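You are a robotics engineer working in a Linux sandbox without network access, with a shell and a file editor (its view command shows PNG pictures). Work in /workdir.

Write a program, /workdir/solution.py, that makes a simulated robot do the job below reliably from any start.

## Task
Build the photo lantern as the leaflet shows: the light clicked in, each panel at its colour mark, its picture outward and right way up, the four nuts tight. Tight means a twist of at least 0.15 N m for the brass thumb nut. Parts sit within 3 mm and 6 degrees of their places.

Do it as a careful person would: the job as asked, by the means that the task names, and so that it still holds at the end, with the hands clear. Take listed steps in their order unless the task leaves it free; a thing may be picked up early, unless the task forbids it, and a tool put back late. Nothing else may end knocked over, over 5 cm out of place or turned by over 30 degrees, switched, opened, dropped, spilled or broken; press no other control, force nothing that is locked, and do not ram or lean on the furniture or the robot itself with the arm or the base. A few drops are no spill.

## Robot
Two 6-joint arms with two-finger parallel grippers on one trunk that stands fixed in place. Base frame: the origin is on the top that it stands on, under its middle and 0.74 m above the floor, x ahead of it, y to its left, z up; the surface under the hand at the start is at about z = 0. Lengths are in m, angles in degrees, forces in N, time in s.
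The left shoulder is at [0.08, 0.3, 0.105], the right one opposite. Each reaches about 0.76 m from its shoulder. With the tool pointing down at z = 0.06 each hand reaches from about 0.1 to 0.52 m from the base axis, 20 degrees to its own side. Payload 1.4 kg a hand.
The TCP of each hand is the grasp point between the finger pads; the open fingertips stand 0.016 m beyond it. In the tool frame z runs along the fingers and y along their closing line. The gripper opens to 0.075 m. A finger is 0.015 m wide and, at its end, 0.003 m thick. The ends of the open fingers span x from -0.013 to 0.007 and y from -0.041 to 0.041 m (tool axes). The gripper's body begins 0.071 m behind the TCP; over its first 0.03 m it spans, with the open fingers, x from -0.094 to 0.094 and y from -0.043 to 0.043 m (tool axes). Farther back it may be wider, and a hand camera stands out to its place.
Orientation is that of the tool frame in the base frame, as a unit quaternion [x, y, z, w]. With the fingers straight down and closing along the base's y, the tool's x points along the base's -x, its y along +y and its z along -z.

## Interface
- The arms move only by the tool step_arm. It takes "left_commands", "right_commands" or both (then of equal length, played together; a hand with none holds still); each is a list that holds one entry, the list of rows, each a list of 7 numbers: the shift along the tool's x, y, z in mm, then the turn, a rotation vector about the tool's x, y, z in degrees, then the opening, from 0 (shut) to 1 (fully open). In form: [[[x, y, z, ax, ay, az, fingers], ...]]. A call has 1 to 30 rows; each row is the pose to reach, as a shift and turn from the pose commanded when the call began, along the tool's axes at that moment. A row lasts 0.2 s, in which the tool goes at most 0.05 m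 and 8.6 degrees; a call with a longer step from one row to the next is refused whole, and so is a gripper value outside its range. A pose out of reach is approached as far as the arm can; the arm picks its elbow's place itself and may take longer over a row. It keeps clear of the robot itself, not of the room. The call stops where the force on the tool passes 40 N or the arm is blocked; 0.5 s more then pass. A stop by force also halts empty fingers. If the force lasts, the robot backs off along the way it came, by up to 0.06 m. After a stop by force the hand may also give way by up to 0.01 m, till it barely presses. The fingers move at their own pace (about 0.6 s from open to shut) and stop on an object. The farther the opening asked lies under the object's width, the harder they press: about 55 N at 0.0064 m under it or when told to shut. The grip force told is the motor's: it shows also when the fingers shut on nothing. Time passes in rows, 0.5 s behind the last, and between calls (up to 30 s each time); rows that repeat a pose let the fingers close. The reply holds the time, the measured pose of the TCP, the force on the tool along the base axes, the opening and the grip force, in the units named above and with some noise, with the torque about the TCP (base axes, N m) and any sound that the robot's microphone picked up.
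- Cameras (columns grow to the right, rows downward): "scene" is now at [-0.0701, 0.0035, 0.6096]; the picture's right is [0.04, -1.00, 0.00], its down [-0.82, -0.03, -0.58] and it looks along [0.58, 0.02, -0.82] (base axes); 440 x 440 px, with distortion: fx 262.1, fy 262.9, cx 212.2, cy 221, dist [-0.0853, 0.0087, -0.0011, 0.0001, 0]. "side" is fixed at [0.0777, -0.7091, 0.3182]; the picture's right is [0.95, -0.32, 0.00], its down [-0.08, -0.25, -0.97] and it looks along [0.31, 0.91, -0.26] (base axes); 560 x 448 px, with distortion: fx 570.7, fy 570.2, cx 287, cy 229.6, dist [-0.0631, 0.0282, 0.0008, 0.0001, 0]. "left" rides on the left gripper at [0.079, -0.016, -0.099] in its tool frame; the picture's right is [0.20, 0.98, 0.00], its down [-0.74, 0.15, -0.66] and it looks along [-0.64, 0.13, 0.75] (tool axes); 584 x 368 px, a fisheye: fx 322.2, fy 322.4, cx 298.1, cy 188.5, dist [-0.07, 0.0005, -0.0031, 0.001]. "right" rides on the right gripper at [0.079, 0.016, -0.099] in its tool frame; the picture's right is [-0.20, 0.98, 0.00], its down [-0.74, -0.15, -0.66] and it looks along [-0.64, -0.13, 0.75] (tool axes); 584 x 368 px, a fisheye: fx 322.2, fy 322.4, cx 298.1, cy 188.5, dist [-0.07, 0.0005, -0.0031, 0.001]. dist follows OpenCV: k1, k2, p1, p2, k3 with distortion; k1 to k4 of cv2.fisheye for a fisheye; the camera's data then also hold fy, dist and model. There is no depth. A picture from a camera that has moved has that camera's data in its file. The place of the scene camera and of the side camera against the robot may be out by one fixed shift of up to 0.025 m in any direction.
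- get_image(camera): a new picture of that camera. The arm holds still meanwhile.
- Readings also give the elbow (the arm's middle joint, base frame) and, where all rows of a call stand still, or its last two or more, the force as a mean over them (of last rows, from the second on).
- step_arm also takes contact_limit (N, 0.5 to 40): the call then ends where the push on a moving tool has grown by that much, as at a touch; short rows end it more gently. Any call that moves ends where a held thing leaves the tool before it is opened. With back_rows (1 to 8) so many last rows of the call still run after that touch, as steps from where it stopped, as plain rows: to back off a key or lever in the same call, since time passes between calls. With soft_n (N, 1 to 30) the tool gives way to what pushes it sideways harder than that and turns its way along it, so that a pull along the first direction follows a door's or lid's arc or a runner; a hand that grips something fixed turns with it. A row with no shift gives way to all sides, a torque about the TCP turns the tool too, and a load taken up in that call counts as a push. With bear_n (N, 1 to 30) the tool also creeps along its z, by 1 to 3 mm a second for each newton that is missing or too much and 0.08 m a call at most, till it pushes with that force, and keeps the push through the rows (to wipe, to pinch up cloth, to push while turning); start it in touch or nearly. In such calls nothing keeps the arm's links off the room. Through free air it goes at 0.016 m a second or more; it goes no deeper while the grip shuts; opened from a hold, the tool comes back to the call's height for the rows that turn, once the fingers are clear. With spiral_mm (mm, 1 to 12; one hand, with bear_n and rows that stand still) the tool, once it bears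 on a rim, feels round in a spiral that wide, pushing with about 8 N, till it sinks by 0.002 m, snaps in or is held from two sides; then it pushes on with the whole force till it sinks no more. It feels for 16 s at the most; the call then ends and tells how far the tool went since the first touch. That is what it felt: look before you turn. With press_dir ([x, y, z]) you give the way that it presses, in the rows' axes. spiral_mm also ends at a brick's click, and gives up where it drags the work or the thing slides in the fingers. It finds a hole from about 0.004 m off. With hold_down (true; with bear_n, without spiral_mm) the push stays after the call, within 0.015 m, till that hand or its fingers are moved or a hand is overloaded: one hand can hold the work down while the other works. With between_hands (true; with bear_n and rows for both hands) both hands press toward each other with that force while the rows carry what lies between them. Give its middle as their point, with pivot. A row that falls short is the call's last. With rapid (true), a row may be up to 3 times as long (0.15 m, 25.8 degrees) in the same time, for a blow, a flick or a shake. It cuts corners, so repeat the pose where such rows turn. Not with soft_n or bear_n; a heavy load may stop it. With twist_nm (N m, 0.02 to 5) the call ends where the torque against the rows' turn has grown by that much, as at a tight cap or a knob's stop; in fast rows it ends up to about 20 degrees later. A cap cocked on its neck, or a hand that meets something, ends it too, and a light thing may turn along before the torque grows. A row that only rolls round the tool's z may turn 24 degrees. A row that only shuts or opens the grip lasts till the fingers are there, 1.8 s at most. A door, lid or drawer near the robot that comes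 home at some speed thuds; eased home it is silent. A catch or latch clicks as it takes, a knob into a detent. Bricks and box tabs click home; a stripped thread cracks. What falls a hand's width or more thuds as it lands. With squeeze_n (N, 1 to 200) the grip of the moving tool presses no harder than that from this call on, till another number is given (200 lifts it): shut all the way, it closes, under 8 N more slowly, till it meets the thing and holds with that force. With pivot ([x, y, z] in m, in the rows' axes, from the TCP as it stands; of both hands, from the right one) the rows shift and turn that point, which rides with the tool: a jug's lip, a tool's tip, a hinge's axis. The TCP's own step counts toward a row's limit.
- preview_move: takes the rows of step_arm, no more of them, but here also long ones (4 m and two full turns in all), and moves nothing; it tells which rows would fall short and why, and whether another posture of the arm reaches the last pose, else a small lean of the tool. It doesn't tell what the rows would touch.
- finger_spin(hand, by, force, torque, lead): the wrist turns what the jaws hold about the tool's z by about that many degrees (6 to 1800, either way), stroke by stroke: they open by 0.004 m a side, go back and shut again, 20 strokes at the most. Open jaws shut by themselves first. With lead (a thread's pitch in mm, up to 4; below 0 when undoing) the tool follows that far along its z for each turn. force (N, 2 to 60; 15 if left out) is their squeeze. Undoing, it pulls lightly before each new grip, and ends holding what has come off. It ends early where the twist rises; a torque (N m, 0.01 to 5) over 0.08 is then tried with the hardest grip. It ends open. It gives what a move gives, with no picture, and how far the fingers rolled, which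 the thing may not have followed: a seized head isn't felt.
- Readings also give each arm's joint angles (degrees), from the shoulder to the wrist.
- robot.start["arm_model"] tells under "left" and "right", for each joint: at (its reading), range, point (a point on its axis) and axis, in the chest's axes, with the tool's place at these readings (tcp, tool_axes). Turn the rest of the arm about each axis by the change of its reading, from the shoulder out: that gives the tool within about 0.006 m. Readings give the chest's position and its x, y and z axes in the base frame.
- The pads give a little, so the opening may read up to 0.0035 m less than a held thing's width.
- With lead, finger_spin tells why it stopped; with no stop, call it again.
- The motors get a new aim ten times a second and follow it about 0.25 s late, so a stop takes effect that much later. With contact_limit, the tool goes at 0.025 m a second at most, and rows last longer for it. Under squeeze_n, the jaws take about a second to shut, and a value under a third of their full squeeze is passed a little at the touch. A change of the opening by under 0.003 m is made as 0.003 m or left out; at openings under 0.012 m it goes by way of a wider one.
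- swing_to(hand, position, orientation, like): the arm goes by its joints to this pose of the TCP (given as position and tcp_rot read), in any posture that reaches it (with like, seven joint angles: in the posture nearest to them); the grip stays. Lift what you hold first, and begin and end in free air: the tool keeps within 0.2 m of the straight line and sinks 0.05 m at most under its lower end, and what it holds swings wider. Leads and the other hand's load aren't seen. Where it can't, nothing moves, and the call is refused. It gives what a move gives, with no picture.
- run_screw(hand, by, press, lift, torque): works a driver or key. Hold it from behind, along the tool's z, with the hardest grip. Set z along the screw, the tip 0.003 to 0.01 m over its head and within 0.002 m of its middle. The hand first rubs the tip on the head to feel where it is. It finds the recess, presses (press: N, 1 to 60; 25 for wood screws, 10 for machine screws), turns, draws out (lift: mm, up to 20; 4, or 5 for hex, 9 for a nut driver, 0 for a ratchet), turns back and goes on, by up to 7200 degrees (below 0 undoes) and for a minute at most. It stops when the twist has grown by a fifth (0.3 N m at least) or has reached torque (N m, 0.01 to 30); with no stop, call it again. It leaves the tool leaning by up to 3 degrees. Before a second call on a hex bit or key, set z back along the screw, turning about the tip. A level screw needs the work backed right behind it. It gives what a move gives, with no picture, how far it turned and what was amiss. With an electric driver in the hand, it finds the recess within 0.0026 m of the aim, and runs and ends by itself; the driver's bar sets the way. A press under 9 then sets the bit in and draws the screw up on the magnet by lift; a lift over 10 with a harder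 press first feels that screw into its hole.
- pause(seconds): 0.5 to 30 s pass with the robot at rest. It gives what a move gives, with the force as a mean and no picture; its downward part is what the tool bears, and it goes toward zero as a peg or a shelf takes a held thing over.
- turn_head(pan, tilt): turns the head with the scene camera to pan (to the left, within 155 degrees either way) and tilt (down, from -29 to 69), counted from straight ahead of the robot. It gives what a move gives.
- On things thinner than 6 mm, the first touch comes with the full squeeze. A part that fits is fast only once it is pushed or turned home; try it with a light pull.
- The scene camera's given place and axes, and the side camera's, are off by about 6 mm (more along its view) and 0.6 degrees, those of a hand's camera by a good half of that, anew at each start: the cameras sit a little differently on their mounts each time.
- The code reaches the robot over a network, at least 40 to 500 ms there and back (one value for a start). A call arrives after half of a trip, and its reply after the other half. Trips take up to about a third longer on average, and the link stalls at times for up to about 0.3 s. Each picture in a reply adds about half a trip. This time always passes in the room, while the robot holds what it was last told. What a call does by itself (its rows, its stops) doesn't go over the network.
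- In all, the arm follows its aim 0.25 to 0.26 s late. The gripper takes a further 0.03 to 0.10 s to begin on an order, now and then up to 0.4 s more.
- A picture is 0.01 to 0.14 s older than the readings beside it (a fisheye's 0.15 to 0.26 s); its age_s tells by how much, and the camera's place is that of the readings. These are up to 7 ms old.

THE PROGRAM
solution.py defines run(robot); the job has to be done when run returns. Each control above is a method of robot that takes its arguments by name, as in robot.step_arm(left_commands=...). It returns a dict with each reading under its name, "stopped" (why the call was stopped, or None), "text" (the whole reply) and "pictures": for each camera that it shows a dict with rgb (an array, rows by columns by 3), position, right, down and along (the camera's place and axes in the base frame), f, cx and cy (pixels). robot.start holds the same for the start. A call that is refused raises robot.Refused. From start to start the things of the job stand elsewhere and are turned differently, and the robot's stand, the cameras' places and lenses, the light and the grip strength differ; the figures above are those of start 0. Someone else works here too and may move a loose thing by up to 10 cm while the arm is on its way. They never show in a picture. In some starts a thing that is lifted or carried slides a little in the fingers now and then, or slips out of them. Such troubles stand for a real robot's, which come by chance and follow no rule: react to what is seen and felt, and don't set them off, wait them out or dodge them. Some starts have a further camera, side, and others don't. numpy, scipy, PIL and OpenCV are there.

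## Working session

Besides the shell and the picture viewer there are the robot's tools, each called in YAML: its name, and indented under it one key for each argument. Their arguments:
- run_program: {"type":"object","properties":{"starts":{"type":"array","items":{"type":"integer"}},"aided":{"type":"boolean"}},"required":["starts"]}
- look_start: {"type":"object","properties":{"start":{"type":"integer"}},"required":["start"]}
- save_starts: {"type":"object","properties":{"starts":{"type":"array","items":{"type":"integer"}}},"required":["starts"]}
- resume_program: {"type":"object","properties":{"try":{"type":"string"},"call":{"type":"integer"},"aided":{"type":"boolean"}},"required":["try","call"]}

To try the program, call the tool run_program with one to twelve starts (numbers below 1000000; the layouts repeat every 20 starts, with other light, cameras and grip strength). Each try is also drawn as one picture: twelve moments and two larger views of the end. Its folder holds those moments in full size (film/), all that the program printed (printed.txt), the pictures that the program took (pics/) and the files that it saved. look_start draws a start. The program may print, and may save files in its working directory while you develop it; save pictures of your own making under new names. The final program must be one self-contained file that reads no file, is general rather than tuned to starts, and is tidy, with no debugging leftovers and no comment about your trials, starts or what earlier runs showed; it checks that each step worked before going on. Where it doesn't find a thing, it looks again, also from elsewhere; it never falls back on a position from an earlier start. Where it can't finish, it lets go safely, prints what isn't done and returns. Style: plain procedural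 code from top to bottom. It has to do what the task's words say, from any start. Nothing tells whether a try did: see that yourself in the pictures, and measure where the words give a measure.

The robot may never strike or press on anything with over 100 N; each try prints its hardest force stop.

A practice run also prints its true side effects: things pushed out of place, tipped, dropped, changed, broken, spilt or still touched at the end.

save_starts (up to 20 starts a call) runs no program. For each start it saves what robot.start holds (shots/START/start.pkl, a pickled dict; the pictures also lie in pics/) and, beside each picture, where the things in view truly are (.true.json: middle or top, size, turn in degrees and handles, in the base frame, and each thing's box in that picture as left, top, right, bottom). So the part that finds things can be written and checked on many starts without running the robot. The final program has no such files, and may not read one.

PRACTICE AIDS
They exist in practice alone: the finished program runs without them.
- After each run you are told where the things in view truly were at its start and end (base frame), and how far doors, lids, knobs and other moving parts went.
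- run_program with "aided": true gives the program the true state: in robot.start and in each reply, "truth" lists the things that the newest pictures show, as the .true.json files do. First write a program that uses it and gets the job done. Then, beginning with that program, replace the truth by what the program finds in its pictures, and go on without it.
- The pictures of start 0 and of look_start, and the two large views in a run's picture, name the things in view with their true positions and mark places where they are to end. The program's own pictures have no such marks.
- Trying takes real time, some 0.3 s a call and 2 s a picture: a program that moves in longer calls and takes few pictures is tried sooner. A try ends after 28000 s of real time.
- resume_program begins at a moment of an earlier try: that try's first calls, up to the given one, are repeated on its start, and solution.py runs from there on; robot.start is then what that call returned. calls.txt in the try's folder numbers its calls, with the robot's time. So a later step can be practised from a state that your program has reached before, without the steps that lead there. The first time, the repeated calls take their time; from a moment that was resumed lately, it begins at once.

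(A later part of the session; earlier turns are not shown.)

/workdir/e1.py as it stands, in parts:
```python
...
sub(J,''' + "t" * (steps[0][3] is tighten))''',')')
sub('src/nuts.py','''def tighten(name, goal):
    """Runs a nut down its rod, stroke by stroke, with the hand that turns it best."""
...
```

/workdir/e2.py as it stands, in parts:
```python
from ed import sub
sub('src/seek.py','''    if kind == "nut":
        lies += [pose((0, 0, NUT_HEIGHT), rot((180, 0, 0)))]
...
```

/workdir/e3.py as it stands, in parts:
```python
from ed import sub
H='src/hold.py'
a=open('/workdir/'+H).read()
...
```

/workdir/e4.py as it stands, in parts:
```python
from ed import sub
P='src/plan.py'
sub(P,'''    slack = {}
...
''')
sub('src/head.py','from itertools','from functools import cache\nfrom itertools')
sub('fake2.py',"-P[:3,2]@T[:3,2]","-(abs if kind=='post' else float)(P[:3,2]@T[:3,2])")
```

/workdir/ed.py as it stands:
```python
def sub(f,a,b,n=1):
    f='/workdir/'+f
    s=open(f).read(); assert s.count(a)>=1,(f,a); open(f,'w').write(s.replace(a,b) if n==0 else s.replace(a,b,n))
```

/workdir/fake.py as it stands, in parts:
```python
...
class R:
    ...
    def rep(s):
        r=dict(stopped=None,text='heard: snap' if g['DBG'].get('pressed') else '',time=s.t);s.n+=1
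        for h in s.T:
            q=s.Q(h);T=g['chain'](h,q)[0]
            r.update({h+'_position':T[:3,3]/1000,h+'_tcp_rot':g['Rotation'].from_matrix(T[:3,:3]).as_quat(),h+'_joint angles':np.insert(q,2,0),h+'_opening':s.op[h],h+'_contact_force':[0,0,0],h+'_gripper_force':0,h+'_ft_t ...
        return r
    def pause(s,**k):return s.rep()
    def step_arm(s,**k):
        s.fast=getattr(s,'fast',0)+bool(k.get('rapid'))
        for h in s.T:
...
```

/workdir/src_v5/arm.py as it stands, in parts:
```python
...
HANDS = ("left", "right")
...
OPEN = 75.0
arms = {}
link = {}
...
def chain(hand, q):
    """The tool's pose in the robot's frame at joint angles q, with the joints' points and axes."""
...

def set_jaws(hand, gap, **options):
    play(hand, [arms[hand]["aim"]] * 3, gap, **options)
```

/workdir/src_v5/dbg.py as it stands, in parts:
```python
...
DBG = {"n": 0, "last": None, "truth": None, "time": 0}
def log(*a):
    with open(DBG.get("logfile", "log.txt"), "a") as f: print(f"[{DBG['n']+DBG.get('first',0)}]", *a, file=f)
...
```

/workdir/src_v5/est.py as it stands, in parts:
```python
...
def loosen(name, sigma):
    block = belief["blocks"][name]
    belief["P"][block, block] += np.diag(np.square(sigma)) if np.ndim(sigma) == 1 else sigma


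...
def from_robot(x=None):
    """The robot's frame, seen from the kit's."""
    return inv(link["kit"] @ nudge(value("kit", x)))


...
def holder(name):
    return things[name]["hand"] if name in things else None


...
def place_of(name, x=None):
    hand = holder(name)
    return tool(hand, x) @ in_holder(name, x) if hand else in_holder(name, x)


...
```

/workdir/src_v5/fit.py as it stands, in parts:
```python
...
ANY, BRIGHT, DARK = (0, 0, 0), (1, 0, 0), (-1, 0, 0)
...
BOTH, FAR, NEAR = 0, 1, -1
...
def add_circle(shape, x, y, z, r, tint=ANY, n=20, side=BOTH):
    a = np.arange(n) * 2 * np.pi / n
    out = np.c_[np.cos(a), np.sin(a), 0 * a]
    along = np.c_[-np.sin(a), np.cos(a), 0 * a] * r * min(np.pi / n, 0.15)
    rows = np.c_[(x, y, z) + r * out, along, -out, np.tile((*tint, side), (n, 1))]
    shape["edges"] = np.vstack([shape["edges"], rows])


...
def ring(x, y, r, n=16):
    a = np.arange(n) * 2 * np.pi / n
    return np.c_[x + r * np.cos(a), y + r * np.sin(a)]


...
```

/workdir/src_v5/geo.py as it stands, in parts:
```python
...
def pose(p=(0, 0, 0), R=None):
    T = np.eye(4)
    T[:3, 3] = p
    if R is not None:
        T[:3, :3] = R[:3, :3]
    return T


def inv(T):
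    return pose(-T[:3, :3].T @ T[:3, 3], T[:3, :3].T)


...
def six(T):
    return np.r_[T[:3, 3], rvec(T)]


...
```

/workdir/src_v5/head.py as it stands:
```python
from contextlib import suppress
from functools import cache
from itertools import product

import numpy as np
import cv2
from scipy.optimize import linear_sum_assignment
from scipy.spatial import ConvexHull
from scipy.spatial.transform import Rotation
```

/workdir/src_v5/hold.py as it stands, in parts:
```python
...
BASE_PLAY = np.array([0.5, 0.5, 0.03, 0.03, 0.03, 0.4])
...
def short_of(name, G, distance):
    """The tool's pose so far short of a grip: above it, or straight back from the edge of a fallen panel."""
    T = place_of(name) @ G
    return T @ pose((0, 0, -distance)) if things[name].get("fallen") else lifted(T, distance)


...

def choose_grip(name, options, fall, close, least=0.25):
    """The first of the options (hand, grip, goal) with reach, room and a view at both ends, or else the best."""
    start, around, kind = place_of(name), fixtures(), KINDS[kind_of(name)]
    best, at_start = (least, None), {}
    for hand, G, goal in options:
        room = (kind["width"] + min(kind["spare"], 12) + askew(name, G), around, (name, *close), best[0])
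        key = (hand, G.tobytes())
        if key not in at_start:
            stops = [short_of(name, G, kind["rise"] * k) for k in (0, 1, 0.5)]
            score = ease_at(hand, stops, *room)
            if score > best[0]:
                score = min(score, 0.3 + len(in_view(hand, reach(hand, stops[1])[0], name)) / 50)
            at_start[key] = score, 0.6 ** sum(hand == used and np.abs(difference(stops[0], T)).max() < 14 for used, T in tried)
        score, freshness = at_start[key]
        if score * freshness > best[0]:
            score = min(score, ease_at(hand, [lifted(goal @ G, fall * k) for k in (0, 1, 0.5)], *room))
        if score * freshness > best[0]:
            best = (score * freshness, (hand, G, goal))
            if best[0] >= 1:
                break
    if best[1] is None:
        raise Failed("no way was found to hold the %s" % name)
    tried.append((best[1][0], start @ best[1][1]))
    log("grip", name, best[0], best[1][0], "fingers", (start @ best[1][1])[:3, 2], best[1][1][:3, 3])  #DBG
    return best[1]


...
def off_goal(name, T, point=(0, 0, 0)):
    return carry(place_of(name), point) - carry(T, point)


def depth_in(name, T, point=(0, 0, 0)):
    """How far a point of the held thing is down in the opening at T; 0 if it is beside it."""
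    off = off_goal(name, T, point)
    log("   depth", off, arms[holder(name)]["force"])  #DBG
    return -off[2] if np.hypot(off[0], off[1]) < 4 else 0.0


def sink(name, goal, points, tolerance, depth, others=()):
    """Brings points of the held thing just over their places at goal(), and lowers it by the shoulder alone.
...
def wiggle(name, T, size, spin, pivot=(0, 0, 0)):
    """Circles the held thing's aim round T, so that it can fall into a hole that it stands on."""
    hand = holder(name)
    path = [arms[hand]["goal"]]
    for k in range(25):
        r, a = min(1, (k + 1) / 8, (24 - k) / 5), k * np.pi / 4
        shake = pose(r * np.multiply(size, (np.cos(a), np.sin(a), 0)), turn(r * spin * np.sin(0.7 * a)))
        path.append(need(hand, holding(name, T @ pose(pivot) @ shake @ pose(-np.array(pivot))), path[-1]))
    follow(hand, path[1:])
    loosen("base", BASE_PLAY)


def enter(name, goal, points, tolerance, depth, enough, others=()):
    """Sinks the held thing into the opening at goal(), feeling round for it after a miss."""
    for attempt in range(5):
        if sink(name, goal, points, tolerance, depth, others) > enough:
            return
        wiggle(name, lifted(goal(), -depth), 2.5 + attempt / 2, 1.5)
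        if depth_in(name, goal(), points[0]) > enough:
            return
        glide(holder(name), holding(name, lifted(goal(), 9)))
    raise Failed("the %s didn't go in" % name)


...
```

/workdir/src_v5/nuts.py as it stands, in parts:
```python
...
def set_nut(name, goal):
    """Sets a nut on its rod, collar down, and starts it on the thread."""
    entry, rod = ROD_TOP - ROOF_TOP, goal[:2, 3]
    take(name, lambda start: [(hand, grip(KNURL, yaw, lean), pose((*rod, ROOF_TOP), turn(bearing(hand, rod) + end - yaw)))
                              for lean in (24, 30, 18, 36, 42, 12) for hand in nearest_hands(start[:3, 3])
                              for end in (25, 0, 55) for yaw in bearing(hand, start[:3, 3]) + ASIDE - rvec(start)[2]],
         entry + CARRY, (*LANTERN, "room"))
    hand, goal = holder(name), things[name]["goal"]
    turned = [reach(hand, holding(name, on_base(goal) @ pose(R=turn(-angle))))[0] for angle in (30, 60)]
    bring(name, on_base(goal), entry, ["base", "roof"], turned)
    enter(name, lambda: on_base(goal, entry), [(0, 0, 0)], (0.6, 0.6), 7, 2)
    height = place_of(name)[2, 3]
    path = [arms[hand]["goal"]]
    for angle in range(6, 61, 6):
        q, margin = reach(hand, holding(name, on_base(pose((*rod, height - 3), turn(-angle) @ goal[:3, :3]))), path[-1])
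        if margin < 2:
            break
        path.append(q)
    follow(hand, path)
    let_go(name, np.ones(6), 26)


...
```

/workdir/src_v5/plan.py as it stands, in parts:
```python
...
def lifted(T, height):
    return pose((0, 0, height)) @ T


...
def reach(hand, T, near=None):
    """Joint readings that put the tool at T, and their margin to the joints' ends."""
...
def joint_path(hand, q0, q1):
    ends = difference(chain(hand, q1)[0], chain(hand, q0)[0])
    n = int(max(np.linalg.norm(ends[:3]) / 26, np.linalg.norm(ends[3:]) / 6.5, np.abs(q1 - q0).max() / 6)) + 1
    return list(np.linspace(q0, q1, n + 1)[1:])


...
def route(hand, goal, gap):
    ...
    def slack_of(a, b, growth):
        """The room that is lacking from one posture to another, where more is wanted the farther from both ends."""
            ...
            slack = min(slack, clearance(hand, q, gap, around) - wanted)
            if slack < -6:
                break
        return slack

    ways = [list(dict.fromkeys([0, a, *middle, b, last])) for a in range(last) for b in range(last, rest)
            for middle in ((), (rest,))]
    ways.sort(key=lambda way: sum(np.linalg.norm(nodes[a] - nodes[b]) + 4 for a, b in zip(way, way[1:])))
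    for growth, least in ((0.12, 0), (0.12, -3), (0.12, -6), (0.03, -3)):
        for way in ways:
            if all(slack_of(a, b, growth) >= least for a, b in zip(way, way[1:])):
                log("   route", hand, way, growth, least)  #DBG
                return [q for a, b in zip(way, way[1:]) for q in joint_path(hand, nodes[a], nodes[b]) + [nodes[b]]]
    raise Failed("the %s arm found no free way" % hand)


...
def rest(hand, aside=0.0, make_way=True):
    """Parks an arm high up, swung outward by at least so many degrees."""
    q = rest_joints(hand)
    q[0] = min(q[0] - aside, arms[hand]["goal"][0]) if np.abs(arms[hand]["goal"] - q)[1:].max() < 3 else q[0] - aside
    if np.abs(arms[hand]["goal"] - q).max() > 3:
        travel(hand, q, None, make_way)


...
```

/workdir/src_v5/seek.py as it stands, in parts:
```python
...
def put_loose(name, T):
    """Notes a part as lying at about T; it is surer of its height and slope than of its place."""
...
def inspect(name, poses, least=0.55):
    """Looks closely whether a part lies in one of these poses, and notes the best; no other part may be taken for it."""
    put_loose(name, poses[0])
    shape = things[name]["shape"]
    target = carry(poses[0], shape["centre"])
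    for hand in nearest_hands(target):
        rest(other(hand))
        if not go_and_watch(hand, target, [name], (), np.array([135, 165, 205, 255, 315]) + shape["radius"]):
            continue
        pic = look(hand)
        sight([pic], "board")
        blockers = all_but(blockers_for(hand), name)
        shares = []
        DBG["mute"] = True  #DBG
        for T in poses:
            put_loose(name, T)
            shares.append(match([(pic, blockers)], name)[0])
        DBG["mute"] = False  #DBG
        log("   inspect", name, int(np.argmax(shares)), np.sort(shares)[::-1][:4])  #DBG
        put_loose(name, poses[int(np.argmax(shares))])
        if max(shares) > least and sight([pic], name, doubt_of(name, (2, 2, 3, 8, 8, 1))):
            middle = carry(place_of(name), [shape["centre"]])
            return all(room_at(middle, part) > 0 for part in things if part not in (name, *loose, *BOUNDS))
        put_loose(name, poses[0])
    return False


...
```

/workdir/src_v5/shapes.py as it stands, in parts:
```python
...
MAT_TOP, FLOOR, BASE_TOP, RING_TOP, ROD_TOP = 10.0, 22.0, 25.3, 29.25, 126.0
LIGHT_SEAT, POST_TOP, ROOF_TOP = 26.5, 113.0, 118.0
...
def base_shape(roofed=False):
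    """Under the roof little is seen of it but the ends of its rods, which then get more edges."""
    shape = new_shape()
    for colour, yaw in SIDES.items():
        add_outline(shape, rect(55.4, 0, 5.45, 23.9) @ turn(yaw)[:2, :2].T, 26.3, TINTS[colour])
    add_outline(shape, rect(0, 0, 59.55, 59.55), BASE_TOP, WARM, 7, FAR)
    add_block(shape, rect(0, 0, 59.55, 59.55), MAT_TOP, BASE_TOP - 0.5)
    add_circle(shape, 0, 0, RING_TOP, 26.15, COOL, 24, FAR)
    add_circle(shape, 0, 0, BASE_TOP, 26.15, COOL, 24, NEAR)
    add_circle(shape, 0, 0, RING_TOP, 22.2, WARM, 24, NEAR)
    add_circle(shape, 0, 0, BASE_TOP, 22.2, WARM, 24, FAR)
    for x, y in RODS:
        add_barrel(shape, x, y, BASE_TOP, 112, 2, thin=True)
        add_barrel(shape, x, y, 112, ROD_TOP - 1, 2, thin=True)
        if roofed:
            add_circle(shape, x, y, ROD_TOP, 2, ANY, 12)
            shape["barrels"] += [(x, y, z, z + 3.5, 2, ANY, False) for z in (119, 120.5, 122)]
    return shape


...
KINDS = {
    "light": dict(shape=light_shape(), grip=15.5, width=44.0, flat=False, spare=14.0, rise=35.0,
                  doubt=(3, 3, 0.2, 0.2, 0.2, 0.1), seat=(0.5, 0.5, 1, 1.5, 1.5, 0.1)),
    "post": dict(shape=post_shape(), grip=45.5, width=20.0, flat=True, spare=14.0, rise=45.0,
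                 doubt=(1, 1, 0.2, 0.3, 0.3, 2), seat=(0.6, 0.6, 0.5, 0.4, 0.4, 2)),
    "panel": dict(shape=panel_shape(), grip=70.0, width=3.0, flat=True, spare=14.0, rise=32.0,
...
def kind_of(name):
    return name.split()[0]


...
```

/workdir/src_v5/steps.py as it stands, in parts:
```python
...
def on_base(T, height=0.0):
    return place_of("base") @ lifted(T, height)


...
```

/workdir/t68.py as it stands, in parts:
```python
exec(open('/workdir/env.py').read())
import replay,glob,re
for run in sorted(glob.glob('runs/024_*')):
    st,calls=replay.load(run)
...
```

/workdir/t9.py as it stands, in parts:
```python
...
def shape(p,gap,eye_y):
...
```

```bash
cd /workdir && python3 - <<'E'
from ed import sub
sub('src/head.py','from contextlib import suppress','import re\nfrom contextlib import suppress')
sub('src/arm.py','''def set_jaws(hand, gap''','''def falls_short(hand, aims, gap):
    """Asks the robot which of these joint aims, 30 at most, it wouldn't reach, as its own body is in the way."""
    back = inv(chain(hand, arms[hand]["aim"])[0])
    rows = np.array([[*six(back @ chain(hand, q)[0]), np.clip(gap / OPEN, 0, 1)] for q in aims])
    try:
        text = link["robot"].preview_move(**{hand + "_commands": [rows.tolist()]})["text"]
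    except link["robot"].Refused:
        return []
    if "would meet" in text: log("   preview", text[:150])  #DBG
    return [int(row) - 1 for row in re.findall(r"\\d+", text.split("(")[0]) if "would meet" in text]


def set_jaws(hand, gap''')
sub('src/plan.py','''    for growth, least in ((0.12, 0), (0.12, -3), (0.12, -6), (0.03, -3)):
        for way in ways:
            if all(slack_of(a, b, growth) >= least for a, b in zip(way, way[1:])):
                log("   route", hand, way, growth, least)  #DBG
                return [q for a, b in zip(way, way[1:]) for q in joint_path(hand, nodes[a], nodes[b]) + [nodes[b]]]
''','''    barred = []
    for (growth, least), way in product(((0.12, 0), (0.12, -3), (0.12, -6), (0.03, -3)), ways):
        legs = list(zip(way, way[1:]))
        if way not in barred and len(barred) < 10 and all(slack_of(a, b, growth) >= least for a, b in legs):
            log("   route", hand, way, growth, least)  #DBG
            path = [q for a, b in legs for q in joint_path(hand, nodes[a], nodes[b]) + [nodes[b]]]
            if not falls_short(hand, path[::-(len(path) // 30 + 1)][::-1], gap):
                return path
            barred.append(way)
''')
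sub('src/hold.py','''def choose_grip(''','''def clear_of_robot(hand, name, G):
    """Whether the robot lets a hand come to a grip, give or take a little; it is asked for things close to it."""
    kind = KINDS[kind_of(name)]
    if holder(name) or (inv(from_robot()) @ place_of(name))[0, 3] > 240:
        return True
    for each in HANDS:
        rest(each, 40)
    stops = [reach(hand, pose((x, y, 0)) @ short_of(name, G, rise))[0]
             for rise in (kind["rise"], 0) for x, y in ring(0, 0, 6, 4)]
    way = np.linspace(arms[hand]["aim"], stops[0], 22)
    aims = np.clip([*way, *stops], *arms[hand]["limits"].T)
    return max(falls_short(hand, aims, kind["width"] + kind["spare"]), default=0) < len(way)


def choose_grip(''')
sub('src/hold.py','''        if score * freshness > best[0]:
            best = (score * freshness, (hand, G, goal))
''','''        if score * freshness > best[0] and not clear_of_robot(hand, name, G):
            at_start[key] = 0, 0
        elif score * freshness > best[0]:
            best = (score * freshness, (hand, G, goal))
''')
sub('src/hold.py','''    """Sinks the held thing into the opening at goal(), feeling round for it after a miss."""
    for attempt in range(5):
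        if sink(name, goal, points, tolerance, depth, others) > enough:
            return
        wiggle(name, lifted(goal(), -depth), 2.5 + attempt / 2, 1.5)
        if depth_in(name, goal(), points[0]) > enough:
            return
''','''    """Sinks the held thing into the opening at goal(); after a miss it feels round, and later aims a little aside.

    A soft arm that presses on a rim slides off its aim, which the next search allows for."""
    slide = np.zeros(2)
    for attempt, aside in enumerate([(0, 0), (0, 0), *ring(0, 0, 1.8, 5)]):
        if sink(name, lambda: pose((*aside, 0)) @ goal(), points, tolerance, depth, others) > enough:
            return
        centre = pose((*aside - slide, -depth)) @ goal()
        wiggle(name, centre, 2.5 + attempt / 4, 1.5)
        if depth_in(name, goal(), points[0]) > enough:
            return
        slide = np.clip(off_goal(name, centre)[:2], -3, 3)
''')
sub('src/seek.py','''        log("   inspect", name, int(np.argmax(shares)), np.sort(shares)[::-1][:4])  #DBG
        put_loose(name, poses[int(np.argmax(shares))])
''','''        best = 0 if shares[0] > max(shares) - (0.04 if tried else 0.08) else np.argmax(shares)
        log("   inspect", name, best, shares[0], np.sort(shares)[::-1][:4])  #DBG
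        put_loose(name, poses[best])
''')
sub('src/seek.py','''    """Looks closely whether a part lies in one of these poses, and notes the best; no other part may be taken for it."""''','''    """Looks closely whether a part lies in one of these poses, and notes the first unless another fits clearly better.

    No other part may be taken for it."""''')
sub('src/shapes.py','''            add_circle(shape, x, y, ROD_TOP, 2, ANY, 12)
            shape["barrels"] += [(x, y, z, z + 3.5, 2, ANY, False) for z in (119, 120.5, 122)]
''','''            add_circle(shape, x, y, ROD_TOP, 1.5, ANY, 8, FAR)
            add_circle(shape, x, y, ROOF_TOP, 2.1, ANY, 10, NEAR)
            shape["barrels"] += [(x, y, z, z + 3, 2.1, ANY, False) for z in np.arange(117.5, 123.1, 0.8)]
''')
sub('src/nuts.py','''    enter(name, lambda: on_base(goal, entry), [(0, 0, 0)], (0.6, 0.6), 7, 2)''','''    loosen("base", BASE_PLAY)
    enter(name, lambda: on_base(goal, entry), [(0, 0, 0)], (0.6, 0.6), 7, 2, ["roof"])''')
sub('fake.py','''    def pause(s,**k):return s.rep()''','''    def pause(s,**k):return s.rep()
    def preview_move(s,**k):
        assert len(list(k.values())[0][0])<=30;s.n+=1;return dict(text='every row is in reach')''')
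E
grep -n "def preview_move\|^class\|__getattr__" replay.py fake2.py | head; cat src/geo.py | sed -n 1,100p | grep -n "def ring" -A4; ./mk.sh && ./fk.sh 1 8
```

```text
replay.py:3:class End(BaseException):pass
replay.py:17:        def __getattr__(s,k):
== 1 The lantern is built. time 1130 calls 722 light 1.0 left |post 1 1.0 left |post 2 1.0 left |post 0 1.0 left |post 3 1.0 left |panel 0 1.0 right |stand 1.0 [ 60. -125. 10. 0. 0. -174.09]|panel 2 1.0 right |stand 1.0 [ 60. -125. 10. 0. 0. 5.91]|panel 1 1.0 left |panel 3 1.0 right |roof 1.0 left |nut 0 1.0 right |sweep right 30. 119.44..-10.56|nut 1 1.0 left |sweep left 24. 25.42..-124.58|nut 2 1.0 right |sweep right 24. 139.6..-10.4|nut 3 1.0 right |sweep right 24. 133...-17.|
== 8 The lantern is built. time 1099 calls 713 light 1.0 left |post 1 1.0 left |post 2 1.0 left |post 0 1.0 left |post 3 1.0 left |panel 0 0.75 right |stand 1.0 [ -30. -125. 10. 0. 0. 136.39]|panel 2 1.0 right |stand 1.0 [ -30. -125. 10. 0. 0. -43.61]|panel 1 1.0 left |panel 3 1.0 right |roof 1.0 left |nut 0 1.0 left |sweep left 24. 46.18..-103.82|nut 1 1.0 right |sweep right 30. 111.5..-18.5|nut 2 1.0 right |sweep right 36. 126.79..-3.21|nut 3 1.0 right |sweep right 24. 130.77..-19.23|
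```

```bash
cd /workdir && rm -rf src_v6 && cp -r src src_v6 && df -h . | tail -1 && du -sh runs
```

```text
/dev/vda        252G   23G   60G  28% /
18G	runs
```

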